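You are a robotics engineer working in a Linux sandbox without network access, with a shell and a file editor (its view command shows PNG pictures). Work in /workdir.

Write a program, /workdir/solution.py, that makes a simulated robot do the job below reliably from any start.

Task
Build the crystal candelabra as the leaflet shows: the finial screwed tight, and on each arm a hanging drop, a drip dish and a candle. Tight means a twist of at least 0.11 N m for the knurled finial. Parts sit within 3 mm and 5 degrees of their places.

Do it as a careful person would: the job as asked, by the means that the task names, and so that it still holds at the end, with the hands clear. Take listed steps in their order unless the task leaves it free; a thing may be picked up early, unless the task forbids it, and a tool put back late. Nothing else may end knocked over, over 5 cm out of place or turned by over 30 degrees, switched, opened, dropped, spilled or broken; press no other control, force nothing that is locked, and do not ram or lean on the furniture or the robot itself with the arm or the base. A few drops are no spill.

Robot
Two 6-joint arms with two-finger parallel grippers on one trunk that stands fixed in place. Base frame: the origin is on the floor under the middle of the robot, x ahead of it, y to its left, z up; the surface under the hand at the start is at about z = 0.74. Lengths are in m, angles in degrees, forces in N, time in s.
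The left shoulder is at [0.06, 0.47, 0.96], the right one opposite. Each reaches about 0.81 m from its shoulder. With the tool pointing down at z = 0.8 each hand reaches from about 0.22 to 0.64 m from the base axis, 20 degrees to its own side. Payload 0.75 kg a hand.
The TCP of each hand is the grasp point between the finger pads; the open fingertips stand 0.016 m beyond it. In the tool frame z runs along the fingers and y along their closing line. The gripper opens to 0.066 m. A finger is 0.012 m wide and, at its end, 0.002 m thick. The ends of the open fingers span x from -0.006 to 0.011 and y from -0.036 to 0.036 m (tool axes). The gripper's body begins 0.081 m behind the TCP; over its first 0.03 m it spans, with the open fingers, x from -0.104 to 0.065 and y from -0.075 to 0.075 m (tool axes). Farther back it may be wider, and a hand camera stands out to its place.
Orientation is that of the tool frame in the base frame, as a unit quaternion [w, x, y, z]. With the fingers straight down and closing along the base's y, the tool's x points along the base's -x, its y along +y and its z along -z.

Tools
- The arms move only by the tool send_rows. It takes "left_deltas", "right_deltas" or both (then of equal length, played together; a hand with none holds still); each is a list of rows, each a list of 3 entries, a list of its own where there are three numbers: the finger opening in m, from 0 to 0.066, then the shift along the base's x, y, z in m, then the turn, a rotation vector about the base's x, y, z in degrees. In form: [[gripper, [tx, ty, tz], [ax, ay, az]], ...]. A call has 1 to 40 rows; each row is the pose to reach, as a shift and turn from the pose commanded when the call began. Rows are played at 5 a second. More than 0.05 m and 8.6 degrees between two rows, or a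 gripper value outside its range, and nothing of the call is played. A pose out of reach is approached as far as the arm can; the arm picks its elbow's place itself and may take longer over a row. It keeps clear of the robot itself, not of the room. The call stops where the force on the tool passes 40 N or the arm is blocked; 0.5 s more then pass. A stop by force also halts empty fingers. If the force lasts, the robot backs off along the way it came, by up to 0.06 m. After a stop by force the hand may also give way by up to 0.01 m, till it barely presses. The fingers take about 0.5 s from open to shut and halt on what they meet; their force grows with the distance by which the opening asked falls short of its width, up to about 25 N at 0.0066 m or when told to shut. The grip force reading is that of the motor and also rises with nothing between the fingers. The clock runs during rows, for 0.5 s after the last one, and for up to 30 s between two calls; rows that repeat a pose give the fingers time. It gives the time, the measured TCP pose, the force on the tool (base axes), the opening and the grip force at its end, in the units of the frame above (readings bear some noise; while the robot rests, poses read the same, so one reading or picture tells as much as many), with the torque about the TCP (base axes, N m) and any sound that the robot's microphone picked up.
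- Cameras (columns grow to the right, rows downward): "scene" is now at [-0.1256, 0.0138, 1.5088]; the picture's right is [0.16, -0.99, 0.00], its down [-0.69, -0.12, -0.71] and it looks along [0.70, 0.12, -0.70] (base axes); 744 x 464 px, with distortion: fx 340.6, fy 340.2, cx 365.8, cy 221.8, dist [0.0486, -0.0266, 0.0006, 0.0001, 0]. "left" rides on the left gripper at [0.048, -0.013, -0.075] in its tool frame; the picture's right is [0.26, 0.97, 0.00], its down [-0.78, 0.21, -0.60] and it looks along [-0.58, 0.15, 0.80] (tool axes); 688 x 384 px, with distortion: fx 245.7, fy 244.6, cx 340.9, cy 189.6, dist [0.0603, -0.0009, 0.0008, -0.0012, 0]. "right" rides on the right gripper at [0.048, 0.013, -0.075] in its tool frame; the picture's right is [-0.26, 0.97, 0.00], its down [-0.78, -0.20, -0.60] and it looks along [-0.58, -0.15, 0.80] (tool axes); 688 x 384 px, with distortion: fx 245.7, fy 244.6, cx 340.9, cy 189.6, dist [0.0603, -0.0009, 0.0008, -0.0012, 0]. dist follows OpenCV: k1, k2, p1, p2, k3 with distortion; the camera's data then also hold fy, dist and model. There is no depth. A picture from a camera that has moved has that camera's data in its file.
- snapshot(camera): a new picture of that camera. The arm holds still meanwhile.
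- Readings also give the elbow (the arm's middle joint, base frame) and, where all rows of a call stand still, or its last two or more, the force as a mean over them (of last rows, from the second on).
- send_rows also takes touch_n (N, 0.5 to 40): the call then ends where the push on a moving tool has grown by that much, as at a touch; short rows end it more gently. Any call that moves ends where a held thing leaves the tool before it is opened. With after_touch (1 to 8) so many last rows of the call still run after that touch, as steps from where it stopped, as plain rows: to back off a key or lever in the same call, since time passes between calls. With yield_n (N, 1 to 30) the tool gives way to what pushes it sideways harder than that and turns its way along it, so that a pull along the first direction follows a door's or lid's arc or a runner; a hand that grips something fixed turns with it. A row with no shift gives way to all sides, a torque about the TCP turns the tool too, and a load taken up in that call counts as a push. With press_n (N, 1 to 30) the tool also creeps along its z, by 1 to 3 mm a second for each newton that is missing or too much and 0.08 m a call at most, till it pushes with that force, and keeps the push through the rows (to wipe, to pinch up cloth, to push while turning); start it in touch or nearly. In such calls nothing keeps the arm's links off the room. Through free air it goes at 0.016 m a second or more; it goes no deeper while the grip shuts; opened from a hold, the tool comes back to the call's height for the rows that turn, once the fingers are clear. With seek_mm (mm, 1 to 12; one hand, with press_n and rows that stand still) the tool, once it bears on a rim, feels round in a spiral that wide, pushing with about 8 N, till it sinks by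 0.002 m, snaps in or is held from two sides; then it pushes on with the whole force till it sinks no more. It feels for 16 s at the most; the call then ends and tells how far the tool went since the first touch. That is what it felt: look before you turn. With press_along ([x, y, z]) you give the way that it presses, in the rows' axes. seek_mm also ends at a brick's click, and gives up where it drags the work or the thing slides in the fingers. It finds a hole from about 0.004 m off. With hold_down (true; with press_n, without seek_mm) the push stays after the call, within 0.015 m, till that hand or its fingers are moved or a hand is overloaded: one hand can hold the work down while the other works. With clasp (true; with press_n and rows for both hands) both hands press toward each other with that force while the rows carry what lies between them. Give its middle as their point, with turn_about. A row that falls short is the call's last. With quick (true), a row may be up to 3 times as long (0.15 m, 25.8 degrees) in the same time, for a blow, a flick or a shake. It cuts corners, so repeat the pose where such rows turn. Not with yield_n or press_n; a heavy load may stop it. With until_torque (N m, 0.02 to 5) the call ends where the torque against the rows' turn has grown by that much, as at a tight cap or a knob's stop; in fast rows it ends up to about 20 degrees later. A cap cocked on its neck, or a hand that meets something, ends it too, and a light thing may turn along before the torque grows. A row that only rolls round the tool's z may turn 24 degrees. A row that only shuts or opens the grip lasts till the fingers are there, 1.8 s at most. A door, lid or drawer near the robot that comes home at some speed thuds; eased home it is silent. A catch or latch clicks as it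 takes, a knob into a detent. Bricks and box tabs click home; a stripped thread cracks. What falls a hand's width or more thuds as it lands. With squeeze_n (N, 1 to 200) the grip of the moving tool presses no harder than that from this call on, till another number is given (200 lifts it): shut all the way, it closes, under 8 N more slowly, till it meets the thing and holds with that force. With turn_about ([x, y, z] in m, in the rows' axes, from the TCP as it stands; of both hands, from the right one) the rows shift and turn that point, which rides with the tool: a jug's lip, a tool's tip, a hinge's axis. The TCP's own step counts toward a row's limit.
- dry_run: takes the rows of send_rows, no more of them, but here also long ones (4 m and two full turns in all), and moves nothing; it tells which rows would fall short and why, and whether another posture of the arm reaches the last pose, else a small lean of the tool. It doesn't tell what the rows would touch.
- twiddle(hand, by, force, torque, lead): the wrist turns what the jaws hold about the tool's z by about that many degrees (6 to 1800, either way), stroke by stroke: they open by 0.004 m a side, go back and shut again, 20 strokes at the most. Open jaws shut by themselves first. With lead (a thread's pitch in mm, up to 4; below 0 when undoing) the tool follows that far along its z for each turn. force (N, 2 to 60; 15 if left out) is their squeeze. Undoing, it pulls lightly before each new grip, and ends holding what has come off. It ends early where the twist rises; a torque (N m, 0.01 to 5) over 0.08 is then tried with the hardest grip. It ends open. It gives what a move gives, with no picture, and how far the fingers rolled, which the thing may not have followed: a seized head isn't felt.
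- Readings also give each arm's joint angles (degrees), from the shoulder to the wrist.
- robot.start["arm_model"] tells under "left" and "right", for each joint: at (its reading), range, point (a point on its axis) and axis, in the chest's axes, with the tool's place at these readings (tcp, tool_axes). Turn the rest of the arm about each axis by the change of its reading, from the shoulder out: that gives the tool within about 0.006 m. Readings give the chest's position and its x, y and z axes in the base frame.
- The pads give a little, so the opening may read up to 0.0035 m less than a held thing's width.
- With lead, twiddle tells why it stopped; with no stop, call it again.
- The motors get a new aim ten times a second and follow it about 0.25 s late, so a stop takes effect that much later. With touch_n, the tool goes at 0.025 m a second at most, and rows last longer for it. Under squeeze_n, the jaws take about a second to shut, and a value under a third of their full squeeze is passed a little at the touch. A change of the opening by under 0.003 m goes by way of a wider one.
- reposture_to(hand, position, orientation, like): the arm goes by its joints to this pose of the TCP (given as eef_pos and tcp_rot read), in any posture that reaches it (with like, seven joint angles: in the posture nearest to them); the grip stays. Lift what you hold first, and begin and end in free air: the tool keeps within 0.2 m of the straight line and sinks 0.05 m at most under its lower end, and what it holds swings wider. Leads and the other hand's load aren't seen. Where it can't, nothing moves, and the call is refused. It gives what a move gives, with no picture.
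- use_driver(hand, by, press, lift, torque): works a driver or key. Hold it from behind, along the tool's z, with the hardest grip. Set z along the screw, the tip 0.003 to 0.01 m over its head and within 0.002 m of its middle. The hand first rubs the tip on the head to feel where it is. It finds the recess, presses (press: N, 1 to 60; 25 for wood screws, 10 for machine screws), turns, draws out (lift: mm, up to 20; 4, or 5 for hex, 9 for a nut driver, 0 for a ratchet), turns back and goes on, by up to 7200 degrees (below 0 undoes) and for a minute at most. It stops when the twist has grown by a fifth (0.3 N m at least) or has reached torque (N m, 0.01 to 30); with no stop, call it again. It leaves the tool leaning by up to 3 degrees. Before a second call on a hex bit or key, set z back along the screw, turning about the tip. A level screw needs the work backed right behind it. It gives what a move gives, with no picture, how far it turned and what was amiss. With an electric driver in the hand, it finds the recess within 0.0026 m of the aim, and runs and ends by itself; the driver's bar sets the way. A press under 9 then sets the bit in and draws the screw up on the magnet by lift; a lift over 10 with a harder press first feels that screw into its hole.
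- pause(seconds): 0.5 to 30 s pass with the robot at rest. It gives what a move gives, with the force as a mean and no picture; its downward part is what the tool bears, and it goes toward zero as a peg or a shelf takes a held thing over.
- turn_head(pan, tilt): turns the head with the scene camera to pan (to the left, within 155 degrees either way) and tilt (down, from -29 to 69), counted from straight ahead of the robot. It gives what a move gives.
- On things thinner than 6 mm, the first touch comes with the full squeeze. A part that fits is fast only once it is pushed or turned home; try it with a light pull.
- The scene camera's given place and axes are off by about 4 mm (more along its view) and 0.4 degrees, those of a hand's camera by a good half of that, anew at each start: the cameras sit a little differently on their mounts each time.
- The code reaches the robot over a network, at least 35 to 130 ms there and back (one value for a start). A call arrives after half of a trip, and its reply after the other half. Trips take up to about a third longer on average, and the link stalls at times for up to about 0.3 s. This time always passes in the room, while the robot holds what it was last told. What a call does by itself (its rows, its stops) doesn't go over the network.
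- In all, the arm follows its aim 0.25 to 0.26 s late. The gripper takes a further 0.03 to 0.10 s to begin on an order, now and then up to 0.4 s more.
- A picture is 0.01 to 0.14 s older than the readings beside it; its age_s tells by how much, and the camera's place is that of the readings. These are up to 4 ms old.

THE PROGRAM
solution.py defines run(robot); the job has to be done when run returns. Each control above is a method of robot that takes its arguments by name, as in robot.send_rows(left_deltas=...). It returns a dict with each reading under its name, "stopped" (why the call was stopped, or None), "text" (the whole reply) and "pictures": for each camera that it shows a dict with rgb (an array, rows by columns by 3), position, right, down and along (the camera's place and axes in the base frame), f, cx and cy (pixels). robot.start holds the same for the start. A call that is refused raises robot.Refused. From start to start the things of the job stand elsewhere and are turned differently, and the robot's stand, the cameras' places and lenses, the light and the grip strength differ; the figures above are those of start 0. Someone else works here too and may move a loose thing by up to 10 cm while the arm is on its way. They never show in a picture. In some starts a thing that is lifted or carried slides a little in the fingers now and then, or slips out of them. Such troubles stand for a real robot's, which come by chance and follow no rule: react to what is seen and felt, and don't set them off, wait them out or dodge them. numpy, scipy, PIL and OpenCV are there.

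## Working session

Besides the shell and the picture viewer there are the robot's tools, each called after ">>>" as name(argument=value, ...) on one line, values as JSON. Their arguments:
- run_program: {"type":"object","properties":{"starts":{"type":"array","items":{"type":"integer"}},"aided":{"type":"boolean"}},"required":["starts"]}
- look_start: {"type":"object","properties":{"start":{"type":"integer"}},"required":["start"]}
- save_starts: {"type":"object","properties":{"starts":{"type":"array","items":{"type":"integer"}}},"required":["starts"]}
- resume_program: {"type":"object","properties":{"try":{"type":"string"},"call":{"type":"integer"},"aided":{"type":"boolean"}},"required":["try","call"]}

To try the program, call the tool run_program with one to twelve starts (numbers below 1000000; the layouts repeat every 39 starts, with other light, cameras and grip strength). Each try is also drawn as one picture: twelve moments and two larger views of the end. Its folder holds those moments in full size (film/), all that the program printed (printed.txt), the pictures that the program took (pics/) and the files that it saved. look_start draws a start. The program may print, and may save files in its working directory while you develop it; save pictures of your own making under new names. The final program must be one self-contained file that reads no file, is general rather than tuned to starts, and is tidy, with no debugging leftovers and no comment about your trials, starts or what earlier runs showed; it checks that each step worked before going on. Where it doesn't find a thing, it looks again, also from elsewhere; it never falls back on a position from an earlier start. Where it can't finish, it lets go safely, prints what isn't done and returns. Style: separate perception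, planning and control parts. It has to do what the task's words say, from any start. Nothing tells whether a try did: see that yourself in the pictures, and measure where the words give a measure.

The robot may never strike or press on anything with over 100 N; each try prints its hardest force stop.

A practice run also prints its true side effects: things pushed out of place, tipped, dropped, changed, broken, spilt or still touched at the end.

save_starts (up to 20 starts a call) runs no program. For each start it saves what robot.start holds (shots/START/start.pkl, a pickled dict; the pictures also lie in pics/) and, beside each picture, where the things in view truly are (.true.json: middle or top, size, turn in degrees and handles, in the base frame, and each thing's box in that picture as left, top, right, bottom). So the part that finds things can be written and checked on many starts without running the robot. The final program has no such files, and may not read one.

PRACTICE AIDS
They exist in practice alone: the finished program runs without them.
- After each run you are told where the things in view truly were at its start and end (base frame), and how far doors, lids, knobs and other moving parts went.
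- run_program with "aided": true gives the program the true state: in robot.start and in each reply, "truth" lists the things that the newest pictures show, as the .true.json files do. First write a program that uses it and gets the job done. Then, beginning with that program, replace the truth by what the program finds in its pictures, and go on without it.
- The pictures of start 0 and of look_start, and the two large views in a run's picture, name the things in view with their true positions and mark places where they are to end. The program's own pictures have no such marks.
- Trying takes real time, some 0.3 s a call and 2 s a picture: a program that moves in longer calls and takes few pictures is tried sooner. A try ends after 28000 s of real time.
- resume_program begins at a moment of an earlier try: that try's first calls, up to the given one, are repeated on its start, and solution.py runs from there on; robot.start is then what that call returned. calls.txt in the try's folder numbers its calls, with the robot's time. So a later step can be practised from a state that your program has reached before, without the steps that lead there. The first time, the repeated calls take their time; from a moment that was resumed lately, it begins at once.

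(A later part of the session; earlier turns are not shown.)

```bash
cd /workdir; sed -n 1,330p src/50_planning.py
```

```text
# ======================================================================================================================
# Planning
# ======================================================================================================================

STANDOFF = 0.06  # how far behind a grasp the hand waits and looks
LIFT = 0.05
HANDOVER_COST, RELAY_COST, CLEARING_COST = 2.5, 8, 5  # of changing grasp in the air or by way of the table; of moving a part aside
DRAG = 25  # N, about what it takes to slide the stand


def backed(tools, distance, way=Z):
    """Tool frames drawn back against a way that is given in their own axes."""
    return shifted(tools, -distance * tools[..., :3, :3] @ way)


def gripping(kind, frame, grasps):
    """The tool frames of each grasp at each spin of a part at this frame."""
    return frame @ kind.spins @ np.array([grasp.frame for grasp in grasps])[:, None]


def slants(count):
    """Small departures from a grasp, as frames in the tool's own, which the shutting fingers make up for."""
    steps = np.random.default_rng(0).uniform(-1, 1, (count, 6)) * [0.002, 0.001, 0.002, 0.16, 0.14, 0.16]
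    return np.array([shifted(turned_about(np.eye(4), rotation(step[3:]), PAD), step[:3]) for step in steps])


def shortfall(value, wanted):
    """Nothing where the value is as wanted, and up to 1 as it falls to zero."""
    return np.clip(1 - value / wanted, 0, 1)


def min_cost(options):
    return min([choice.cost for choice, _ in options], default=np.inf)


@dataclass
class Choice:
    cost: float
    limb: Limb
    grasp: Grasp
    tool: np.ndarray  # where the tool is when it grips or lets go
    seat: object = None
    way: np.ndarray = field(default_factory=lambda: Z)  # in which the hand comes in, in its own axes

    @property
    def standoff(self):
        return backed(self.tool, STANDOFF, self.way)


@dataclass(eq=False)
class Seat:
    """A place for a part on the stand or on an arm."""
    kind: Kind
    base: Body
    local: np.ndarray
    part: Body = None  # what was put there
    done: bool = False  # whether it has been seen to sit right
    mendings: int = 0
    penalty: float = 0.0

    @property
    def frame(self):
        return self.base.frame @ self.local

    @property
    def rest(self):
        """Where the part lies on the base once it is let go."""
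        return self.local @ DROOP if self.kind is ARM else self.local

    @property
    def misfit(self):
        """How far the part's leading end is from its place, and by how many degrees the part leans."""
        error = inverse(self.rest) @ self.part.local
        return apply(error, TIPS[self.kind]) - TIPS[self.kind], angle_between(error[:3, 2], Z)

    @property
    def filled(self):
        offset, lean = self.misfit
        return length(offset) < 0.004 and offset @ way_in(self.kind) > -0.0022 and lean < 5

    @property
    def empty(self):
        offset, lean = self.misfit
        return length(offset) > length(WAYS_IN[self.kind][0]) + 0.006 or lean > 35


class Placing:
    """A held part on its way into a seat, as both are now believed to be."""

    def __init__(self, body, seat, tool):
        self.body, self.seat = body, seat
        self.witness = None  # the free hand, once it watches from the side
        turn = (inverse(seat.frame) @ tool @ body.local)[:3, :3]
        self.spin = pose(turn=aligning(turn[:, 2], Z) @ turn if body.kind.round else np.eye(3))

    def tool(self, offset):
        """The tool frame that puts the part at this offset from its seat."""
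        return self.seat.frame @ pose(offset) @ self.spin @ inverse(self.body.local)

    @property
    def tip(self):
        """The part's leading end in the tool frame."""
        return apply(self.body.local, TIPS[self.body.kind])

    @property
    def way(self):
        return self.seat.frame[:3, :3] @ way_in(self.body.kind)

    @property
    def offset(self):
        tip = TIPS[self.body.kind]
        return apply(inverse(self.seat.frame) @ self.body.frame, tip) - tip

    @property
    def beyond(self):
        return self.seat.frame[:3, :3] @ (self.offset - WAYS_IN[self.body.kind][0])

    @property
    def depth(self):
        """How far the leading end has gone into its opening."""
        return self.beyond @ self.way

    @property
    def aside(self):
        """How far it is off its way in; a drop's stem may pass the fork at any height."""
        return (self.beyond - self.depth * self.way) * (1, 1, 0.4 if self.body.kind is DROP else 1)

    @property
    def entered(self):
        leeway = 0.002 if self.body.kind is FINIAL else 0.003 + np.clip(self.depth - 0.003, 0, 0.005)
        return length(self.aside) < leeway and self.depth > 0.002


class Room:
    """Free space: off the table, the leaflet and the robot's mounts, and not far outside the area between robot and work."""
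    CORNER, STEP, SHAPE = np.array([-0.3, -1.0]), 0.01, (130, 200)

    def __init__(self):
        self.area, self.inside, self.floor = np.zeros(self.SHAPE, np.uint8), None, TABLE
        self.leaflet = pose(10 * X)

    def cover(self, points):
        points = np.r_[points, [shoulder(side) for side in SIDES]]
        cells = np.rint((points[:, :2] - self.CORNER) / self.STEP).astype(np.int32)
        cv2.fillConvexPoly(self.area, cv2.convexHull(cells[:, ::-1].copy()), 1)
        self.inside = self.STEP * (ndimage.distance_transform_edt(self.area) - ndimage.distance_transform_edt(1 - self.area))

    def distance(self, points):
        x, y, z = points.T
        cells = np.clip(np.rint((points[:, :2] - self.CORNER) / self.STEP).astype(int), 0, np.array(self.SHAPE) - 1)
        zone = self.inside[cells[:, 0], cells[:, 1]] + np.minimum(0.04 + 0.5 * (z - TABLE), 0.12)
        platform = np.maximum(x - PLATFORM_EDGE, z - PLATFORM_TOP)
        mounts = np.maximum(np.hypot(x - 0.06, np.abs(y) - 0.47) - 0.11, z - 1.0)
        behind, across, up = apply(inverse(self.leaflet), points).T
        leaflet = np.max([-behind, np.abs(across) - LEAFLET_HALF, up - LEAFLET_HEIGHT], axis=0) - 0.008
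        return np.min([z - self.floor, zone, platform, mounts, leaflet], axis=0)


class Planner:
    """Chooses grasps and collision-free ways in the world as it is believed to be."""

    def __init__(self, world, room):
        self.world, self.room, self.failures = world, room, []
        self.site, self.random = None, np.random.default_rng(0)  # the site is where the stand is to be

    def loose(self, *kinds):
        return [body for body in self.world.all(*kinds) if body.parent is None]

    def solids(self, carrier=None, skip=()):
        """The things as (kind, frame), without those that move with the carrier, which is a limb or the stand."""
        return [(body.kind, body.frame) for body in self.world.bodies if body not in skip and body.root is not carrier]

    @staticmethod
    def gaps(centres, radii, solids, room=None):
        """For each set of spheres, the least gap to the solids and the room; wide gaps are not told exactly."""
        points, radii = centres.reshape(-1, 3), np.broadcast_to(radii, centres.shape[:-1]).ravel()
        gaps = np.full(len(points), 0.03) if room is None else room.distance(points) - radii
        low, high, squares = points.min(0), points.max(0), (points ** 2).sum(1)
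        for kind, frame in solids:
            middle, reach = apply(frame, kind.mesh.middle), kind.mesh.radius + 0.03 + radii.max()
            if (middle > low - reach).all() and (middle < high + reach).all():
                near = np.flatnonzero(squares - 2 * points @ middle + middle @ middle < reach ** 2)
                gaps[near] = np.minimum(gaps[near], kind.distance(apply(inverse(frame), points[near])) - radii[near])
        return gaps.reshape(centres.shape[:-1]).min(-1)

    def arm_gaps(self, limb, joints, opening, solids):
        """The arm's least gap to the room, the solids and its own forearm, for an array of postures."""
        centres, radii = limb.spheres(joints, opening)
        own = np.linalg.norm(centres[..., -7:-3, :] - centres[..., -11:-10, :], axis=-1).min(-1) - 0.066
        return np.minimum(self.gaps(centres, radii, solids, self.room), np.where(own > 0, 1, own))

    def travel_gaps(self, limb, joints, opening):
        """The least gap of the arm and its load to everything, the other arm included."""
        solids, held = self.solids(limb), self.world.held_by(limb)
        gaps = self.arm_gaps(limb, joints, opening, solids)
        centres, radii = limb.spheres(joints, opening)
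        if held is not None:
            load = apply(limb.linkage(joints)[0] @ held.local, held.kind.shell)
            gaps = np.minimum(gaps, self.gaps(load, 0.002, solids, self.room))
            centres, radii = np.concatenate([centres, load[:, ::3]], 1), np.r_[radii, np.full(load[:, ::3].shape[1], 0.008)]
        other = self.other(limb)
        return np.minimum(gaps, sphere_gaps(centres, radii, *other.spheres(other.joints, other.opening)))

    def other(self, limb):
        return next(other for other in self.world.limbs.values() if other is not limb)

    def way_out(self, limb, joints, opening, random):
        """Postures that lead in small steps from a narrow place into the open."""
        trail, gap = [joints], self.travel_gaps(limb, joints[None], opening)[0]
        while gap < 0.028 and len(trail) < 14:
            tool = limb.linkage(trail[-1])[0]
            steps = np.c_[0.009 * unit(random.normal(size=(60, 3)) + 0.5 * Z), 0.02 * random.normal(size=(60, 3))]
            steps = np.r_[steps, [np.r_[0.009 * way, 0, 0, 0] for way in (Z, -tool[:3, 2])]]
            options, room = limb.joints_for(np.array([nudged(tool, step) for step in steps]))
            gaps = np.where(room > min(joint_room(joints), 0) - 1, self.travel_gaps(limb, options, opening), -1)
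            best = np.argmax(np.minimum(gaps, 0.03) + 0.2 * steps[:, :3] @ unit(Z - tool[:3, 2]))
            if gaps[best] < gap - 0.0015:
                break
            gap = gaps[best]
            trail.append(options[best])
        return np.array(trail)

    def posts(self, limb, goal, opening):
        """Free postures for a way to be strung from: start, goal, the ends of ways out of both, those ways, and detours."""
        start, random = limb.joints, self.random
        trails = [self.way_out(limb, end, opening, random) for end in (start, goal)]
        shares = np.r_[np.zeros(40), np.ones(40), random.uniform(size=60)][:, None]
        rise, fold = random.uniform(2, 36, len(shares)), random.uniform(-0.5, 1.5, len(shares))
        detours = np.c_[0 * rise, -rise, fold * rise, 0 * rise, (1 - fold) * rise, 0 * rise]
        detours += random.normal(size=detours.shape) * [0.25, 0, 0, 0.4, 0.5, 0.3] * rise[:, None]
        detours = np.clip(start + shares * (goal - start) + detours, JOINT_LOW + 2, JOINT_HIGH - 2)
        hubs = np.array([start, goal] + [trail[-1] for trail in trails])
        tools = limb.linkage(hubs)[0][:, None]
        ways = np.r_[[Z], turns_about(2, np.arange(0, 360, 60)) @ (0.9, 0, 0.45)]
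        exits = [exit for far in (0.04, 0.11) for exit in (shifted(tools, far * ways), backed(tools, far))]
        exits, room = limb.joints_for(np.concatenate(exits, 1).reshape(-1, 4, 4))
        others = np.r_[exits[room > 0], detours]
        return np.concatenate([hubs, *[trail[1:-1] for trail in trails], others[self.travel_gaps(limb, others, opening) > 0.012]])

    def route(self, limb, goal, opening):
        """Postures that lead to the goal with room to spare, or None. Near its ends a way may be as narrow as they are."""
        posts = self.posts(limb, goal, opening)
        gaps, ends = self.travel_gaps(limb, posts, opening), limb.spheres(posts[:2], opening)[0][:, [0, -11]]
        if gaps[1] < -0.003:
            return None
        lengths = np.linalg.norm((posts[:, None] - posts) * [9, 9, 6, 3, 3, 1.5], axis=-1) * MM + 0.04
        linked = lengths <= np.sort(lengths, axis=1)[:, :10].max(1, keepdims=True)
        linked[:4, :4] = linked[:4, gaps > 0.028] = True

        @cache
        def clearance(a, b):
            joints = np.linspace(posts[a], posts[b], 2 + int(lengths[a, b] / 0.012))
            gone = np.linalg.norm(limb.spheres(joints, opening)[0][:, None, [0, -11]] - ends, axis=-1).max(-1)
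            return self.travel_gaps(limb, joints, opening), gone

        def clear(a, b, margin, growth):
            found, gone = clearance(min(a, b), max(a, b))
            return (found >= np.minimum((np.minimum(gaps - 0.002, 0.6 * gaps)[:2] + growth * gone).min(1), margin)).all()

        for margin, growth in ((0.025, 0.15), (0.015, 0.08), (0.009, 0.03)):
            graph = lengths * (linked | linked.T)
            while True:
                before = dijkstra(graph, indices=1, return_predecessors=True)[1]
                if before[0] < 0:
                    break
                path = [0]
                while path[-1] != 1:
                    path.append(before[path[-1]])
                blocked = [(a, b) for a, b in zip(path, path[1:]) if not clear(a, b, margin, growth)]
                if not blocked:
                    return posts[path[1:]]
                for a, b in blocked:
                    graph[a, b] = graph[b, a] = 0
        return None

    def rate(self, limb, grasps, stages, solids):
        """The cost of each grasp at each of its tool frames; these are the first of the stages that the hand must pass."""
        tools = stages[0]
        joints, room = limb.joints_for(np.array(stages))
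        swing = np.abs(joints - joints[0]).max((0, -1))
        room = np.where(swing < 45, room.min(0), -1)
        gaps = np.full(room.shape, -1.0)
        openings = np.array([grasp.opening for grasp in grasps])[:, None]
        for opening in np.unique(openings):
            chosen = np.argwhere((room > 1) & (openings == opening))
            gaps[tuple(chosen.T)] = 1
            for stage in joints:
                if len(chosen):
                    which = tuple(chosen.T)
                    gaps[which] = np.minimum(gaps[which], self.arm_gaps(limb, stage[which], opening, solids))
                    chosen = chosen[gaps[which] > 0.001]
        costs = (np.array([grasp.cost for grasp in grasps])[:, None] + 3 * shortfall(gaps, 0.012) ** 2
                 + 2 * shortfall(room, 14) ** 2 + swing / 40 + 0.4 * (1 + tools[..., 2, 2]) + 0.6 * np.maximum(tools[..., 2, 0], 0))
        return np.where(gaps > 0.001, costs, np.inf)

    @staticmethod
    def cheapest(limb, grasps, costs, tools, seat=None):
        """For each grasp, the best of its tool frames."""
        return [Choice(row.min(), limb, grasp, frames[row.argmin()], seat) for grasp, row, frames in zip(grasps, costs, tools)]

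    def pickings(self, limb, body, solids):
        """For each grasp of the body's kind, the best way to take the body up with it."""
        grasps = body.kind.grasps
        tools = gripping(body.kind, body.frame, grasps)
        stages = [tools, backed(tools, 0.025), backed(tools, STANDOFF), shifted(tools, LIFT * Z)]
        return self.cheapest(limb, grasps, self.rate(limb, grasps, stages, solids), tools)

    def tight_pickings(self, limb, body, solids):
        """The same for a narrow place: less wide open, a little askew, and coming in from behind or from above."""
        grasps = [replace(grasp, spare=0.011) for grasp in body.kind.grasps]
        tools = (gripping(body.kind, body.frame, grasps)[:, :, None] @ slants(20)).reshape(len(grasps), -1, 4, 4)
        axes = np.array([grasp.axis for grasp in grasps]) @ body.frame[:3, :3].T
        askew = 1 + 8 * np.abs(tools[..., :3, 1] @ axes[..., None])[..., 0]
        solids = solids + [(body.kind, body.frame)]
        behind, above = (self.cheapest(limb, grasps, askew + self.rate(limb, grasps, stages, solids), tools) for stages in (
            [backed(tools, far) for far in (0, 0.012, 0.03, STANDOFF)] + [shifted(tools, LIFT * Z)],
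            [shifted(tools, far * Z) for far in (0, 0.012, 0.03, STANDOFF)]))
        return [a if a.cost <= b.cost else replace(b, way=-b.tool[2, :3]) for a, b in zip(behind, above)]

    def placings(self, limb, kind, grasps, seats, solids):
        """For each grasp, the best way to put a part held so onto one of the seats."""
        options, camera = [], inverse(self.world.cameras[limb.side].local)
        tips = apply(camera @ inverse(np.array([grasp.frame for grasp in grasps])), TIPS[kind][None])[:, 0]
        unseen = ramp((np.abs(tips[:, :2]) / np.maximum(tips[:, 2:], MM) / [1.4, 0.78]).max(1), 0.6, 1)
        extra = (np.array([grasp.handicap for grasp in grasps]) + 1.2 * unseen)[:, None]
        for seat in seats:
            tools = gripping(kind, seat.frame, grasps)
            stages = [backed(tools, far) for far in (0, 0.02, 0.05)] + [
```

```bash
cd /workdir; sed -n 150,376p src/20_models.py
```

```text
        place = (points - corner) / self.cell
        inside = np.clip(place, 0, np.array(grid.shape) - 1)
        near = grid[tuple(np.moveaxis(np.rint(inside).astype(int), -1, 0))]
        beyond = np.linalg.norm(place - inside, axis=-1) * self.cell
        return np.where(beyond > 0, np.hypot(near, beyond), near)


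def fork():
    outline = [(81, -10), (138.2, -10), (138.2, -2.7), (121.7, -2.7), (121.7, 2.7), (138.2, 2.7), (138.2, 10), (81, 10)]
    vertices, faces, _ = skin([[(x, y, z) for x, y in outline] for z in (17.4, 20.3)], BRASS)
    lid = np.array([(0, 1, 2), (0, 2, 3), (0, 3, 4), (0, 4, 7), (4, 5, 6), (4, 6, 7)])
    return vertices, np.r_[faces, lid[:, ::-1], lid + 8], BRASS


def board(*blocks):
    return Mesh(box((-120, 120), (-160, 160), (0, 14), BLUE),
                *[box((x - half, x + half), (y - half, y + half), (13, top), OAK) for x, y, half, top in blocks])


LEANS = range(0, 181, 15)
SIDEWAYS = range(30, 151, 15)
ALL_ROUND = range(0, 360, 30)

STAND = Kind("stand", Mesh(
    lathe([(0, 0), (80, 0), (80, 22.7), (74.9, 26.2), (0, 26.2)], MARBLE, sides=48),
    lathe([(33.4, 25), (33.4, 29.9), (10.9, 47.3), (8.9, 54.9), (15.6, 67), (9, 79.8), (12.2, 85.7), (33.7, 90.8),
           (39.8, 97.1), (39.8, 119), (0, 119)], BRASS, sides=36),
    lathe([(3.7, 118), (3.7, 235), (0, 235)], BRASS, sides=12),
    *[slab([(7.1, 4, 118.5), (7.1, 4, 119.05), (0, 0, 119.05)], SHADE, (26, 0, 0), turn) for turn in (0, 120, 240)]),
    round=False, leeway=0.0055,
    holds=grasps_at((0, 0, 55), 27, range(60, 81, 5), turns=range(0, 360, 15), pad=PAD - 0.004 * Z)
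    + grasps_at((0, 0, 67), 31, range(55, 81, 5), turns=range(0, 360, 15), pad=PAD - 0.004 * Z))
COLUMN = Kind("column", Mesh(
    lathe([(4.6, 0), (12.8, 0), (13.8, 5.1), (9, 14.8), (9.2, 31.5), (16.5, 57.6), (16.5, 71.1), (9.4, 92), (11.9, 105),
           (4.6, 105), (4.6, 0)], PINK)), weight=1.4,
    holds=grasps_at((0, 0, 64), 33, LEANS) + grasps_at((0, 0, 23), 18, range(60, 121, 15), 1.0))
SCREWING = grasps_at((0, 0, 9.5), 27.5, [0], pad=0.007 * Z)[0]  # along the axis, so that the wrist's roll turns the finial
FINIAL = Kind("finial", Mesh(
    lathe([(0, 0), (12, 0), (14, 2.2), (14, 15.8), (7.8, 19.7), (0, 19.7)], BRASS),
    lathe([(7.8, 19.7), (11.5, 25.5), (14, 32.2), (10.5, 39.5), (0, 50)], GLASS, sides=12)), weight=1.4,
    holds=[SCREWING] + grasps_at((0, 0, 9.5), 27.5, LEANS[1:], 0.4) + grasps_at((0, 0, 32), 27, SIDEWAYS, 3.0))
ARM = Kind("arm", Mesh(
    box((-7.1, 7.1), (-3.3, 3.3), (-19, 0), BRASS),
    box((-6.7, 6.7), (-5.8, 5.8), (0, 19), BRASS),
    tube([(0, 18), (0.3, 34.2), (5.5, 42.1), (18.6, 44.1), (29.7, 41), (35.5, 33.2), (40.7, -1.9), (45.5, -8.8),
          (53.3, -12.5), (68, -12.4), (76.1, -7.5), (80, 0.1), (80.2, 24.6)], 4.8, BRASS),
    lathe([(0, 23.6), (6, 23.6), (19, 32.8), (19, 35.5), (14.5, 35.5), (13.5, 61.4), (11.2, 61.4), (11.2, 39.3),
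           (0, 39.3)], BRASS, (80.2, 0, 0)),
    fork()), round=False, count=3, weight=1.6,
    holds=grasps_at((80.2, 0, 48), 28, range(0, 106, 15), 0.3, turns=(90, 270))
    + grasps_at((80.2, 0, 48), 28, range(0, 106, 15), 0.3, turns=(60, 120, 240, 300), handicap=1.6)
    + grasps_at((80.2, 0, 48), 28, range(0, 106, 15), 0.5, turns=(0, 30, 150, 180, 210, 330), handicap=5)
    + grasps_at((37, 0, 24), 9.6, range(0, 136, 15), 1.0, axis=(-0.15, 0, 1), turns=ALL_ROUND, handicap=5)
    + grasps_at((14, 0, 44), 9.6, range(0, 91, 15), 1.0, turns=(0, 180), handicap=6)
    + grasps_at((0, 0, 12), 11.6, range(0, 136, 15), 0.6, turns=(0, 90, 180, 270), handicap=1))
DROP = Kind("drop", Mesh(
    lathe([(0, 65.1), (2.1, 65.1), (7.4, 66.9), (7.4, 78), (5.6, 80), (0, 80)], BRASS, sides=16),
    lathe([(1.4, 51), (1.4, 66)], BRASS, sides=10),
    lathe([(0, 0), (9, 14), (8, 42.5), (1.5, 51.5), (0, 51.5)], GLASS, sides=12)), count=3,
    holds=grasps_at((0, 0, 73), 14.8, range(0, 136, 15), pad=PAD + 0.002 * Z)
    + grasps_at((0, 0, 24), 17.5, range(60, 181, 15), 1.0))
DISH = Kind("dish", Mesh(
    lathe([(14.8, 0), (19, 0), (26.8, 5.1), (27.5, 14), (25.5, 14), (24.4, 7.8), (14.8, 2.8), (14.8, 0)], PINK, sides=32)),
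    count=3, lying=180, holds=grasps_at((0, 0, 10), 54.5, LEANS))
CANDLE = Kind("candle", Mesh(lathe([(0, 0), (10.8, 0), (9.2, 112.9), (3, 121.9), (0, 121.9)], CREAM)), count=3,
              holds=grasps_at((0, 0, 95), 19, range(0, 121, 15), 0.3) + grasps_at((0, 0, 60), 20, SIDEWAYS)
              + grasps_at((0, 0, 25), 21, range(60, 181, 15), 0.5))
ARM_BOARD = Kind("arm board", board(*[(-30, y, 13.9, 48.7) for y in (-100, 0, 100)], (-90, 60, 3.3, 38)), round=False)
CANDLE_BOARD = Kind("candle board", board(*[(x, -110, 15.9, 48.7) for x in (-80, 0, 80)],
                                          *[(x, 100, 17.2, 34.7) for x in (-80, 0, 80)]), round=False)

PARTS = (COLUMN, FINIAL, ARM, DROP, DISH, CANDLE)
HOLDERS = {ARM: [pose((-0.03, y, 0.0487), about(Y, 3)) for y in (-0.1, 0, 0.1)],
           DROP: [pose((x, -0.11, 0.014)) for x in (-0.08, 0, 0.08)],
           CANDLE: [pose((x, 0.1, 0.014)) for x in (-0.08, 0, 0.08)]}

# Where the parts belong: column, finial and arms in the stand's frame, the others in their arm's.
SOCKETS = [pose(turn=about(Z, turn)) @ pose((0.026, 0, 0.1174)) for turn in (0, 120, 240)]
SEATS = {COLUMN: pose((0, 0, 0.119)), FINIAL: pose((0, 0, 0.2316)), DROP: pose((0.1242, 0, -0.045)),
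         DISH: pose((0.0802, 0, 0.0355)), CANDLE: pose((0.0802, 0, 0.0388))}
DROOP = pose(turn=about(Y, 2.2))  # how an arm comes to rest in its socket
# Offsets from the seat: where the part first meets its counterpart, and where its straight way in ends.
WAYS_IN = {kind: np.array(way) * MM for kind, way in {
    COLUMN: [(0, 0, 116), (0, 0, 0)], FINIAL: [(0, 0, 3.4), (0, 0, 0)], ARM: [(0, 0, 19.8), (0, 0, 0)],
    DROP: [(15.4, 0, 6.3), (0, 0, 6.3)], DISH: [(0, 0, 25.9), (0, 0, 0)], CANDLE: [(0, 0, 22.6), (0, 0, 0)]}.items()}
WAITING = 0.012  # how far before its counterpart a part is held for a last look
THREAD, PITCH = 0.0076, 0.00125  # how far the finial goes down its thread from there, in all and per turn
TIPS = {kind: np.zeros(3) for kind in PARTS} | {ARM: -0.019 * Z, DROP: 0.058 * Z}  # what meets the counterpart first


def finished(stand):
    """The kinds and frames of all parts of the finished candelabra, with its stand at this frame."""
    arms = stand @ np.array(SOCKETS)
    return ([(STAND, stand), (COLUMN, stand @ SEATS[COLUMN]), (FINIAL, stand @ SEATS[FINIAL])] + [(ARM, arm) for arm in arms]
            + [(kind, arm @ SEATS[kind]) for kind in (DROP, DISH, CANDLE) for arm in arms])


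def way_in(kind):
    first, last = WAYS_IN[kind]
    return unit(last - first)


def short_of(kind, distance):
    """The offset from the seat at which a part is that far from meeting its counterpart."""
    return WAYS_IN[kind][0] - distance * way_in(kind)


# ======================================================================================================================
# Model of the robot
# ======================================================================================================================

SIDES = ("left", "right")
JOINT_LOW = np.array([-120, -100, 17, -170, 22, -170])
JOINT_HIGH = np.array([120, 66, 160, 170, 115, 170])
UPPER_ARM, FOREARM, HAND = np.array([0.06, 0, 0.3]), 0.3, 0.2
STRETCHED = 17  # the elbow reads about 11 degrees when the arm is straight
FINGER_TIP = 0.0143
PLATFORM_EDGE, PLATFORM_TOP = 0.18, 0.845  # the plate that carries the arms
STIFFNESS = np.array([155, 320, 230, 80, 50, 15])  # of the joints, in N m per radian
PAD_STIFFNESS = 11  # of a gripped part against twisting, in N m per radian
HAND_GAP = 0.005  # the least room between two hands that hold the same part


def shoulder(side):
    return np.array([0.06, 0.47 if side == "left" else -0.47, 0.96])


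def handedness(side):
    return -1 if side == "left" else 1


def turns_about(axis, degrees):
    """Rotation matrices about axis 0, 1 or 2 for an array of angles."""
    c, s = np.cos(np.radians(degrees)), np.sin(np.radians(degrees))
    i, j = (axis + 1) % 3, (axis + 2) % 3
    matrix = np.zeros(np.shape(degrees) + (3, 3))
    matrix[..., axis, axis] = 1
    matrix[..., i, i], matrix[..., i, j], matrix[..., j, i], matrix[..., j, j] = c, -s, s, c
    return matrix


def linkage(side, joints):
    """The tool frames and the elbows for an array of six joint angles each."""
    q = np.moveaxis(np.asarray(joints, float), -1, 0)
    sign = handedness(side)
    upper = turns_about(2, sign * q[0]) @ turns_about(1, q[1])
    lower = upper @ turns_about(1, q[2] - 90)
    tool = lower @ turns_about(0, sign * q[3]) @ turns_about(1, q[4]) @ turns_about(0, sign * q[5]) @ turns_about(1, 90)
    elbow = shoulder(side) + upper @ UPPER_ARM
    return pose(elbow + FOREARM * lower[..., 0] + HAND * tool[..., 2], tool), elbow


def forward(side, joints):
    return linkage(side, joints)[0]


def joints_for(side, tools):
    """The joint angles for an array of tool frames, and by how many degrees they keep within their limits."""
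    wrist = tools[..., :3, 3] - HAND * tools[..., :3, 2] - shoulder(side)
    upper, crook = length(UPPER_ARM), np.degrees(np.arctan2(UPPER_ARM[0], UPPER_ARM[2]))
    reach = np.linalg.norm(wrist, axis=-1)
    arc = lambda cosine: np.degrees(np.arccos(np.clip(cosine, -1, 1)))
    swing = np.degrees(np.arctan2(wrist[..., 1], wrist[..., 0]))
    lift = arc(wrist[..., 2] / reach) - arc((upper ** 2 + reach ** 2 - FOREARM ** 2) / (2 * upper * reach)) - crook
    bend = 180 + crook - arc((upper ** 2 + FOREARM ** 2 - reach ** 2) / (2 * upper * FOREARM))
    rest = np.swapaxes(turns_about(2, swing) @ turns_about(1, lift + bend - 90), -1, -2) @ tools[..., :3, :3]
    twist = np.degrees(np.arctan2(rest[..., 1, 2], -rest[..., 2, 2]))
    roll = np.degrees(np.arctan2(rest[..., 0, 1], -rest[..., 0, 0]))
    sign = handedness(side)
    joints = np.stack([sign * swing, lift, bend, sign * twist, arc(rest[..., 0, 2]), sign * roll], -1)
    return joints, joint_room(joints)


def joint_room(joints):
    return np.minimum(joints - JOINT_LOW, JOINT_HIGH - joints).min(-1)


def levers(side, joints, point):
    """How a point of the tool moves for a radian of each joint: 6 x 3."""
    points = apply(forward(side, joints + np.r_[np.zeros((1, 6)), 0.01 * np.eye(6)]), point[None])[:, 0]
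    return (points[1:] - points[0]) / np.radians(0.01)


def strain(side, joints, point, force):
    """By how many degrees the joints must be led on for a point of the tool to push with this force."""
    return np.degrees(levers(side, joints, point) @ force / STIFFNESS)


def lead(side, joints, directions, weight):
    """By how many degrees the joints must be led on against the weight of hand and load, and against their friction
    as they move in these directions."""
    arm = levers(side, joints, -HAND / 2 * Z)[:, 2]
    sag = [0, 0.2, -0.1, 0, 0, 0] + arm * [0, 3.26, 0.94, 4.9, 2.28, 0]
    friction = [0.14, 0.25, 0.37, 0.13, 0.19, 0.15] + np.abs(arm) * [0, 1.8, 0, 1.14, 0, 0]
    return sag + directions * friction + strain(side, joints, PAD, weight * Z)


def finger_section(z):
    """The least and greatest x and y of a finger at the tool's z; y counts outward from the jaw's opening."""
    back = np.minimum((FINGER_TIP - z) / 0.07, 1)
    return tuple(MM * (tip + back * (root - tip)) for tip, root in ((-1, -25), (9, 23), (0, 6.5), (2, 31)))


def finger_spheres():
    spheres = []
    for z in np.array([13.5, 9, 3, -4, -12, -21, -32, -45, -60]) * MM:
        x0, x1, y0, y1 = finger_section(z)
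        radius = (y1 - y0) / 2
        spheres += [(x, y0 + radius, z, radius + 0.02 * (FINGER_TIP - z)) for x in np.linspace(x0 + radius, x1 - radius, 3)]
    return np.array(spheres)


FINGER = finger_spheres()
HOUSING = MM * np.array([(x, y, -94, 25) for x in (-11, 11) for y in (-56, -28, 0, 28, 56)]
                        + [(48, -10, -86, 20), (48, 10, -86, 20), (-48, 0, -122, 25), (-87, 0, -117, 37),
                           (0, 0, -135, 36), (0, 0, -168, 36), (0, 0, -200, 38)])


def hand_spheres(opening):
    """Spheres (x, y, z, radius) that cover the gripper, in the tool frame; the fingers' come first."""
    finger = FINGER + [0, opening / 2, 0, 0]
    return np.r_[finger, finger * [1, -1, 1, 1], HOUSING]


def working_hand(width):
    """The gripper's spheres with the fingers both shut on a width and opened round it."""
    return np.r_[hand_spheres(min(width + SPARE, WIDE_OPEN))[:-len(HOUSING)], hand_spheres(width)]
```

```bash
cd /workdir; sed -n 330,680p src/50_planning.py
```

```text
            stages = [backed(tools, far) for far in (0, 0.02, 0.05)] + [
                shifted(tools, seat.frame[:3, :3] @ offset) for offset in (short_of(kind, WAITING), WAYS_IN[kind].mean(0))]
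            cramped = self.room.distance(apply(seat.frame @ pose(short_of(kind, WAITING)), kind.shell)).min() < 0.002
            costs = self.rate(limb, grasps, stages, solids) + extra + (np.inf if cramped else seat.penalty)
            options.append(self.cheapest(limb, grasps, costs, tools, seat))
        return [min(row, key=lambda choice: choice.cost) for row in zip(*options)]

    def deliveries(self, limb, body, grasp, seats):
        """The ways to put the held part onto each of the seats, the cheapest first."""
        held, solids = replace(grasp, frame=inverse(body.local), cost=0, spare=SPARE), self.solids(limb)
        choices = [self.placings(limb, body.kind, [held], [seat], solids)[0] for seat in seats]
        return sorted([choice for choice in choices if np.isfinite(choice.cost)], key=lambda choice: choice.cost)

    def worth(self, kind, seats, solids, passes=2):
        """For each limb and grasp, the cost still to come once the part is held so, with up to so many hand-overs."""
        direct = {limb: np.array([choice.cost for choice in self.placings(limb, kind, kind.grasps, seats, solids)])
                  for limb in self.world.limbs.values()}

        def by_handover(later):
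            chosen = np.r_[np.argsort(later)[:20], np.argsort(later)[20:120:4]]
            return HANDOVER_COST + kind.costs + np.min([np.where(kind.partners(k), later[k], np.inf) for k in chosen], axis=0)
        worth = direct
        for _ in range(passes):
            worth = {limb: np.minimum(direct[limb], by_handover(worth[self.other(limb)])) for limb in direct}
        return worth

    def picks(self, bodies, solids, worth=None):
        """Ways to take up one of these loose parts, as (choice, body), the cheapest first; worth tells what each leads to."""
        options = []
        for method in (self.pickings, self.tight_pickings):
            for body, limb in itertools.product(bodies, self.world.limbs.values()):
                others = [solid for solid in solids if solid[1] is not body.local]
                for choice, later in zip(method(limb, body, others), worth[limb] if worth else body.kind.costs):
                    if np.isfinite(choice.cost):
                        choice.cost += min(later, RELAY_COST) + self.grudge(choice, body)
                        options.append((choice, body))
            if min_cost(options) < RELAY_COST + 2 * bool(worth) - 2:
                break
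        return sorted(options, key=lambda option: option[0].cost)

    def best_picks(self, bodies, seats):
        """Ways to take up one of these loose parts for one of the seats, if any."""
        solids = self.solids(skip=bodies if len(bodies) == 1 else ())
        return self.picks(bodies, self.solids(), seats and self.worth(bodies[0].kind, seats, solids))

    def hindrances(self, cost, targets):
        """The loose parts near the targets that are better moved aside; cost(skip) rates the move without some of them."""
        apart = lambda body: min(length(body.middle - target.middle) for target in targets)
        skip = sorted([body for body in self.loose(*PARTS) if body not in targets and apart(body) < 0.24], key=apart, reverse=True)
        now = cost([])
        best = cost(skip) if now > CLEARING_COST + 3 else now
        if not best + CLEARING_COST < now:
            return []
        for body in list(skip):
            without = cost([other for other in skip if other is not body])
            if without < best + CLEARING_COST:
                skip.remove(body)
                best = without
        return skip

    def hindering(self, bodies):
        """The loose parts to be moved aside before one of these can be taken up."""
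        return self.hindrances(lambda skip: min_cost(self.picks(bodies, self.solids(skip=skip))), bodies)

    def later_solids(self, kind):
        """The boards, and as much of the candelabra as will be there when this kind of part has its turn."""
        return ([(body.kind, body.frame) for body in self.world.all(ARM_BOARD, CANDLE_BOARD)]
                + [solid for solid in finished(self.site) if solid[0] not in PARTS[PARTS.index(kind) + (kind.count > 1):]])

    def overshadowed(self):
        """The loose parts that can be taken up now, and will be much harder to get at beside the candelabra."""
        def worsens(body):
            later = min_cost(self.picks([body], self.later_solids(body.kind)))
            return later > RELAY_COST and min_cost(self.picks([body], self.solids())) < min(later - 3, 1.5 * RELAY_COST)
        return [body for body in self.loose(*PARTS) if length((body.middle - self.site[:3, 3])[:2]) < 0.32 and worsens(body)]

    def grudge(self, choice, body):
        """A cost for each earlier failure with much the same tool frame on this kind of part."""
        return sum(1.5 for kind, tool in self.failures if kind is body.kind and length(tool[:3, 3] - choice.tool[:3, 3]) < 0.02
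                   and tool[:3, 2] @ choice.tool[:3, 2] > 0.95 and abs(tool[:3, 1] @ choice.tool[:3, 1]) > 0.9)

    def mendings(self, seat):
        """Ways to grip the part on a seat so as to work it in again, as (choice, part), the cheapest first."""
        kind, solids = seat.kind, [(body.kind, body.frame) for body in self.world.bodies if body is not seat.part]
        place = replace(seat, local=shifted(seat.part.local, 0.003 * Z * (kind is DROP)))  # the fingertips must clear the fork
        choices = [choice for limb in self.world.limbs.values() for choice in self.placings(limb, kind, kind.grasps, [place], solids)]
        for choice in choices:
            choice.cost += self.grudge(choice, seat.part)
        return [(choice, seat.part) for choice in sorted(choices, key=lambda choice: choice.cost) if np.isfinite(choice.cost)]

    def outlook(self, frame, kinds):
        """How hard the hardest seats for these kinds of parts would be to reach with the stand at this frame."""
        stand = Body(STAND, frame)
        solids = [(body.kind, body.frame) for body in self.loose(ARM_BOARD, CANDLE_BOARD, CANDLE)]
        solids += [(STAND, frame), (COLUMN, frame @ SEATS[COLUMN])]
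        if self.gaps(apply(frame @ np.array(SOCKETS), ARM.shell), 0, solids[:-2]).min() < 0.02:
            return np.inf

        def cost(kind, local):
            grasps = [SCREWING] if kind is FINIAL else kind.grasps
            return min(choice.cost for limb in self.world.limbs.values()
                       for choice in self.placings(limb, kind, grasps, [Seat(kind, stand, local)], solids))
        total = 3 * cost(FINIAL, SEATS[FINIAL]) if FINIAL in kinds else 0
        solids += [(ARM, frame @ socket) for socket in SOCKETS]
        return total + sum(cost(kind, socket @ SEATS[kind]) for kind in {DISH} | {DROP} & set(kinds) for socket in SOCKETS)

    def in_the_way(self, stand, goal):
        """The loose parts that the stand would meet on its way to the goal."""
        track = np.linspace(stand.frame[:2, 3], goal[:2, 3], 12)[1:]
        return [body for body in self.loose(*PARTS) if length((goal - stand.frame)[:2, 3]) > 0
                and np.linalg.norm(apply(body.frame, body.kind.shell)[:, None, :2] - track, axis=-1).min() < FOOT + 0.006]

    def mounted(self, stand, shift):
        """The solids of the parts on the stand, once it has been shifted."""
        return [(body.kind, shifted(body.frame, shift)) for body in self.world.all(*PARTS) if body.root is stand]

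    def possible_shifts(self, stand, shifts):
        """Those shifts of the stand that keep it between the boards and off the table's edge, and the effort of each."""
        boards = self.world.all(ARM_BOARD, CANDLE_BOARD)
        drops = apply(stand.frame @ np.array(SOCKETS) @ SEATS[DROP] @ pose(short_of(DROP, WAITING)), DROP.shell)
        front = max(FOOT + max(0.245, min(apply(board.frame, board.kind.mesh.vertices)[:, 0].min() for board in boards)),
                    PLATFORM_EDGE + 0.008 + stand.frame[0, 3] - drops[..., 0].min())
        tracks = stand.frame[:3, 3] + shifts[:, None] * np.linspace(0.25, 1, 7)[:, None]
        beside = np.min([np.linalg.norm(np.maximum(np.abs(apply(inverse(board.frame), tracks)[..., :2]) - BOARD_HALF, 0),
                                        axis=-1).min(1) for board in boards], axis=0) - FOOT
        effort = 5 * np.linalg.norm(shifts, axis=1) + 3 * shortfall(beside, 0.025) + 20 * np.maximum(0.36 - tracks[:, -1, 0], 0)
        possible = (beside > 0.008) & (tracks[:, -1, 0] > front)
        return shifts[possible], effort[possible]

    def sweeps(self, stand, shift):
        """Whether the parts on the stand would meet anything if it were shifted."""
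        shells = [apply(frame, kind.shell) for share in (0.5, 1) for kind, frame in self.mounted(stand, share * shift)]
        return bool(shells) and self.gaps(np.concatenate(shells), 0, self.solids(stand)) < 0.012

    def stand_goal(self, stand, kinds):
        """Where the stand should be for the seats of these kinds of parts to be within easy reach."""
        here = self.outlook(stand.frame, kinds)
        if here < 9:
            return stand.frame
        shifts, effort = self.possible_shifts(stand, np.array(list(itertools.product(
            np.arange(-0.27, 0.061, 0.01), np.arange(-0.15, 0.151, 0.015), [0]))))
        places = stand.frame[:3, 3] + shifts
        reach = np.min([np.linalg.norm((places - shoulder(side))[:, :2], axis=1) for side in SIDES], axis=0)
        options = [(here - 2.5, stand.frame)]
        for k in np.argsort(effort + 80 * np.maximum(reach - 0.535, 0) + 25 * np.maximum(places[:, 0] - 0.36, 0))[:40:4]:
            if not self.sweeps(stand, shifts[k]):
                goal = shifted(stand.frame, shifts[k])
                options.append((self.outlook(goal, kinds) + effort[k] + 2 * len(self.in_the_way(stand, goal)), goal))
        return min(options, key=lambda option: option[0])[1]

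    def freeing_site(self, stand, bodies, kinds):
        """Where the stand should go so that one of these parts can be taken up; None if that is not needed or of no help."""
        now = min_cost(self.picks(bodies, self.solids()))
        if now < RELAY_COST + 2:
            return None
        options = [(now, None)]
        ways = turns_about(2, np.arange(0, 360, 30)) @ X
        for shift, effort in zip(*self.possible_shifts(stand, np.concatenate([far * ways for far in (0.04, 0.07, 0.1)]))):
            goal = shifted(stand.frame, shift)
            if not self.sweeps(stand, shift) and not set(self.in_the_way(stand, goal)) & set(bodies):
                short = shift - 0.01 * unit(shift)
                cost = min_cost(self.picks(bodies, self.solids(stand) + [(STAND, shifted(stand.frame, short))]
                                           + self.mounted(stand, short)))
                if cost < RELAY_COST + 4:
                    options.append((cost + 3 * effort + min_cost(self.stand_holds(stand, goal)) / 2
                                    + min(self.outlook(goal, kinds), 16) / 4, goal))
        return min(options, key=lambda option: option[0])[1]

    def stand_holds(self, stand, goal, skip=()):
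        """Ways to grip the stand's stem that last all the way to the goal, as (choice, stand), the cheapest first."""
        shift, options = goal[:3, 3] - stand.frame[:3, 3], []
        tools = gripping(STAND, stand.frame, STAND.grasps)
        ends = [[shifted(tools, way), backed(shifted(tools, way), STANDOFF)] for way in (0 * shift, shift)]
        stages = ends[0] + ends[1] + [shifted(tools, shift / 2), shifted(tools, shift + 0.03 * unit(shift))]
        for limb in self.world.limbs.values():
            costs = np.max([self.rate(limb, STAND.grasps, stages, self.solids(stand, skip))] + [
                self.rate(limb, STAND.grasps, end, self.mounted(stand, way)) for end, way in zip(ends, (0 * shift, shift))], axis=0)
            for choice in self.cheapest(limb, STAND.grasps, costs, tools):
                if np.isfinite(choice.cost):
                    arm = limb.side, limb.joints_for(choice.tool)[0], PAD
                    lag = np.radians(strain(*arm, DRAG * unit(shift))) @ levers(*arm)
                    choice.cost += self.grudge(choice, stand) + (length(lag) / 0.04) ** 2
                    options.append((choice, stand))
        return sorted(options, key=lambda option: option[0].cost)

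    def free_spots(self, body):
        """Level spots with room for the body, off the stand's way, and how crowded each is."""
        spots = np.array(list(itertools.product(np.arange(0.24, 0.66, 0.025), np.arange(-0.5, 0.51, 0.025), [0])))
        extent = 0.018 if body.kind in (CANDLE, COLUMN) else min(body.kind.mesh.radius, 0.035)
        patches = spots[:, None] + np.r_[[0 * X], turns_about(2, np.arange(0, 360, 30)) @ X * (extent + 0.006)]
        floors = self.world.floor(patches)
        spots[:, 2], patches[..., 2] = floors[:, 0], floors + 0.02
        beside = self.off_track(spots) - extent
        free = ((np.ptp(floors, axis=1) == 0) & self.world.on_the_table(patches).all(1) & (beside > FOOT + 0.02)
                & (self.gaps(patches, 0, self.solids(body.parent)) > 0.012))
        crowding = 3 * shortfall(beside, 0.22) + sum(
            3 * shortfall(np.linalg.norm((spots - other.middle)[:, :2], axis=1), 0.2) ** 2 for other in self.loose(*PARTS))
        return spots[free], crowding[free]

    def off_track(self, points):
        """How far points are from the line between the stand and its site."""
        stand = self.world.all(STAND)[0].frame
        track = np.linspace(stand[:2, 3], (stand if self.site is None else self.site)[:2, 3], 12)
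        return np.linalg.norm(points[:, None, :2] - track, axis=-1).min(1)

    def resting_places(self, limb, body, seats=()):
        """Ways to set the held body down where it is in nobody's way and is easy to take up again, the cheapest first.
        Where the hand cannot bring it to lie steadily, it is let go aslant, with its lowest point on the table."""
        aslant = (turns_about(2, np.arange(0, 360, 30))[:, None, None] @ turns_about(1, 180 - np.arange(0, 61, 20))[:, None]
                  @ turns_about(2, np.arange(0, 360, 90))).reshape(-1, 3, 3) @ body.local[:3, :3]
        heights = aslant[:, 2] @ body.kind.mesh.middle - (body.kind.mesh.vertices @ aslant[:, 2].T).min(0)
        return (self.rests(limb, body, seats, *body.kind.steady_turns)
                or self.rests(limb, body, seats, aslant, 5 + 150 * heights))

    def rests(self, limb, body, seats, turns, doubts):
        kind, (spots, crowding) = body.kind, self.free_spots(body)
        if not len(spots):
            return []
        feet = turns @ kind.mesh.middle * [1, 1, 0] + np.outer((kind.mesh.vertices @ turns[:, 2].T).min(0) - 0.001, Z)
        frames = pose(spots[:, None] - feet, turns)
        tools, solids = frames @ inverse(body.local), self.solids(limb)
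        grasps = [Grasp(None, limb.opening, cost) for cost in crowding]
        stages = [tools, backed(tools, 0.025), backed(tools, 0.05), shifted(tools, LIFT * Z)]
        costs = (self.rate(limb, grasps, stages, solids) + doubts).ravel()
        choices, worth = [], seats and self.worth(kind, seats, solids)
        later = self.later_solids(kind) + [(other.kind, other.frame) for other in self.loose(*PARTS)]
        for index in np.argsort(costs)[:min(np.isfinite(costs).sum(), 3000)]:
            frame, tool = frames.reshape(-1, 4, 4)[index], tools.reshape(-1, 4, 4)[index]
            points = apply(frame, kind.shell)
            if (all(length((tool - choice.tool)[:3, 3]) > 0.07 for choice in choices) and np.ptp(self.world.floor(points)) == 0
                    and self.world.on_the_table(points).all() and self.off_track(points).min() > FOOT + 0.015
                    and self.gaps(points[None] + 0.012 * Z, 0, solids)[0] > 0.008):
                again = min(min_cost(self.picks([Body(kind, frame)], later, worth)), 20)
                choices.append(Choice(costs[index] + again, limb, None, tool))
                if len(choices) == 8:
                    break
        return sorted(choices, key=lambda choice: choice.cost)

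    def handover(self, giver, body, worth):
        """The cheapest way to pass the held body on: the taker's choice and the giver's tool frame, or None."""
        taker, kind, held = self.other(giver), body.kind, inverse(body.local)
        mine = working_hand(giver.opening)
        mine = np.concatenate([np.c_[apply(backed(held, back), mine[:, :3]), mine[:, 3]] for back in (0, 0.03)])
        options, worth = [], np.minimum(worth, 2 * RELAY_COST + kind.costs)
        for index in np.argsort(worth):
            grasp = kind.grasps[index]
            tools, yours = kind.spins @ grasp.frame, working_hand(grasp.width)
            gaps = np.min([sphere_gaps(apply(backed(tools, back), yours[:, :3]), yours[:, 3], mine[:, :3], mine[:, 3])
                           for back in (0, 0.03)], axis=0)
            costs = worth[index] + 3 * shortfall(gaps, 0.014) ** 2 + 0.5 * (1 + tools[:, :3, 2] @ held[:3, 2])
            options += [(costs[k], index, tools[k]) for k in np.argsort(costs)[:3] if gaps[k] > HAND_GAP]
            if len(options) > 80:
                break
        best = None
        for cost, index, tool in sorted(options, key=lambda option: option[0]):
            if best is not None and cost + 0.5 > best[0].cost:
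                break
            extra, frame = self.meeting(giver, body, tool, kind.grasps[index])
            if np.isfinite(extra) and (best is None or cost + extra < best[0].cost):
                best = Choice(cost + extra, taker, kind.grasps[index], frame @ tool), frame @ held
        return best

    def meeting(self, giver, body, tool, grasp):
        """Where a part is best held out for the other hand, whose tool is given in the part's frame."""
        taker, held = self.other(giver), inverse(body.local)
        across = unit(held[:3, 2] - tool[:3, 2])
        toward = unit(shoulder(taker.side) - shoulder(giver.side))
        turns = (turns_about(2, np.array([-20, 0, 20]))[:, None, None] @ turns_about(0, np.array([-25, 0, 25]))[:, None]
                 @ turns_about(1, np.arange(0, 360, 30)) @ aligning(across, toward)).reshape(-1, 3, 3)
        spots = np.array(list(itertools.product((0.36, 0.45), (-0.2, -0.1, 0, 0.1, 0.2), (0.93, 1.02, 1.12))))
        frames = pose(spots[:, None] - turns @ body.kind.mesh.middle, turns).reshape(-1, 4, 4)
        hands = [(giver, held, giver.opening + SPARE), (taker, tool, grasp.opening)]
        solved = [limb.joints_for(np.array([frames @ local, backed(frames @ local, STANDOFF)])) for limb, local, _ in hands]
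        room = np.min([np.where(np.abs(joints[1] - joints[0]).max(1) < 35, room.min(0), -1) for joints, room in solved], axis=0)
        costs = 2 * shortfall(room, 20) ** 2 + 2 * (frames[:, 2, 3] - 0.9)
        costs += np.abs(solved[0][0][0] - giver.joints).max(1) / 400 + self.random.uniform(0, 0.15, len(costs))
        chosen = np.argsort(np.where(room > 3, costs, np.inf))[:min(150, (room > 3).sum())]
        if not len(chosen):
            return np.inf, None
        solids = self.solids(giver)
        gaps = np.min([self.arm_gaps(limb, joints[:, chosen], opening, solids).min(0)
                       for (limb, _, opening), (joints, _) in zip(hands, solved)]
                      + [self.gaps(apply(frames[chosen], body.kind.shell), 0, solids, self.room)], axis=0)
        costs = np.where(gaps > 0.02, costs[chosen], np.inf)
        return costs.min(), frames[chosen[costs.argmin()]]

    def screwings(self, finial):
        """For each hand that can, a way to grip the finial from above with the wrist in its middle; the best first."""
        options, tools = [], gripping(FINIAL, finial.frame, [SCREWING])
        for limb in self.world.limbs.values():
            costs = self.rate(limb, [SCREWING], [tools, backed(tools, 0.05)], self.solids(skip=[finial]))
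            options += self.cheapest(limb, [SCREWING], costs + np.abs(limb.joints_for(tools)[0][..., 5]) / 100, tools)
        return sorted([choice for choice in options if np.isfinite(choice.cost)], key=lambda choice: choice.cost)

    def roll_range(self, limb, skip):
        """How far the wrist can roll either way, from its middle, without the hand meeting anything."""
        rolls = np.arange(10, 131, 10)
        joints = np.tile(limb.joints, (2, len(rolls), 1))
        joints[..., 5] = [rolls, -rolls]
        free = (self.arm_gaps(limb, joints, 0.045, self.solids(skip=skip)) > 0.008).all(0)
        return max(10 * np.cumprod(free).sum() - 10, 40)

    def viewpoints(self, limb, point, distances, dislike, busy=np.zeros((0, 4))):
        """Free postures from which the hand's camera sees the point, the best first. dislike(eyes) rates places for the
        camera, and the busy spheres are kept clear of."""
        mount = self.world.cameras[limb.side].local
        grids = np.meshgrid(np.arange(10, 101, 15), np.arange(0, 360, 20), np.arange(0, 360, 45), distances)
        leans, turns, rolls, distances = (grid.ravel() for grid in grids)
        turn = turns_about(2, turns) @ turns_about(1, 180 - leans) @ turns_about(2, rolls)
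        sight = unit(mount[:3, 2] - 0.35 * mount[:3, 1])  # the picture's upper half is free of the fingers
        eyes = point - distances[:, None] * (turn @ sight)
        joints, room = limb.joints_for(pose(eyes - turn @ mount[:3, 3], turn))
        costs = shortfall(room, 15) + np.abs((joints - limb.joints) * [1, 1, 1, 0.5, 0.5, 0.3]).max(1) / 100 + 8 * distances
        eyes, joints, costs = eyes[room > 3], joints[room > 3], costs[room > 3]
        if not len(joints):
            return joints
        lines = point + (eyes[:, None] - point) * np.linspace(0.25, 0.9, 12)[:, None]
        costs += dislike(eyes) + 2.5 * shortfall(self.gaps(lines, 0, self.solids(limb)), 0.015)
        joints = joints[np.argsort(costs)[:400]]
        free = self.travel_gaps(limb, joints, WIDE_OPEN) > 0.025
        if len(busy):
            free &= sphere_gaps(*limb.spheres(joints, WIDE_OPEN), busy[:, :3], busy[:, 3]) > 0.04
        return joints[free]

    def lookouts(self, limb, point, distance, sights):
        """Viewpoints that look down on a low point or aslant at a high one, and not along the earlier sights."""
        def dislike(eyes):
            ways = unit(point - eyes)
            slope = 3 * np.maximum(ways[:, 2] + 0.8, 0) if point[2] < TABLE + 0.085 else 5 * (ways[:, 2] + 0.45) ** 2
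            return slope + sum(4 * ramp(ways @ sight, 0.75, 1) for sight in sights)
        return self.viewpoints(limb, point, [distance, 1.3 * distance], dislike)

    def side_views(self, worker, placing):
        """Viewpoints for the free hand that show a part's way into its seat from the side, past the working hand."""
        kind, hover = placing.body.kind, placing.tool(short_of(placing.body.kind, 0))
        seated = placing.tool(np.zeros(3))
        tools = np.array([hover, placing.tool(short_of(kind, WAITING)), (hover + seated) / 2, seated, backed(seated, 0.05)])
        centres, radii = worker.spheres(worker.joints_for(tools)[0], worker.opening + 0.006)
        hands = [np.c_[each, radii] for each in centres]
        loads = [np.insert(apply(tool @ placing.body.local, kind.shell[::4]), 3, 0, axis=1) for tool in tools]
        marks = kind.core[np.argsort(np.linalg.norm(kind.core - TIPS[kind], axis=1))[:40:4]]
        marks, point = apply(hover @ placing.body.local, marks), apply(hover, placing.tip)
        own = unit(point - apply(hover, self.world.cameras[worker.side].local[:3, 3]))

        def dislike(eyes):
            ways = unit(point - eyes)
            return (3 * (ways @ placing.way) ** 2 + 2 * (ways[:, 2] + 0.4) ** 2 + 3 * ramp(np.abs(ways @ own), 0.5, 1)
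                    + 5 * screened(eyes, marks, hands[0]).mean(1))
        return self.viewpoints(self.other(worker), point, [0.17, 0.22, 0.28, 0.35], dislike, np.concatenate(hands + loads))
```

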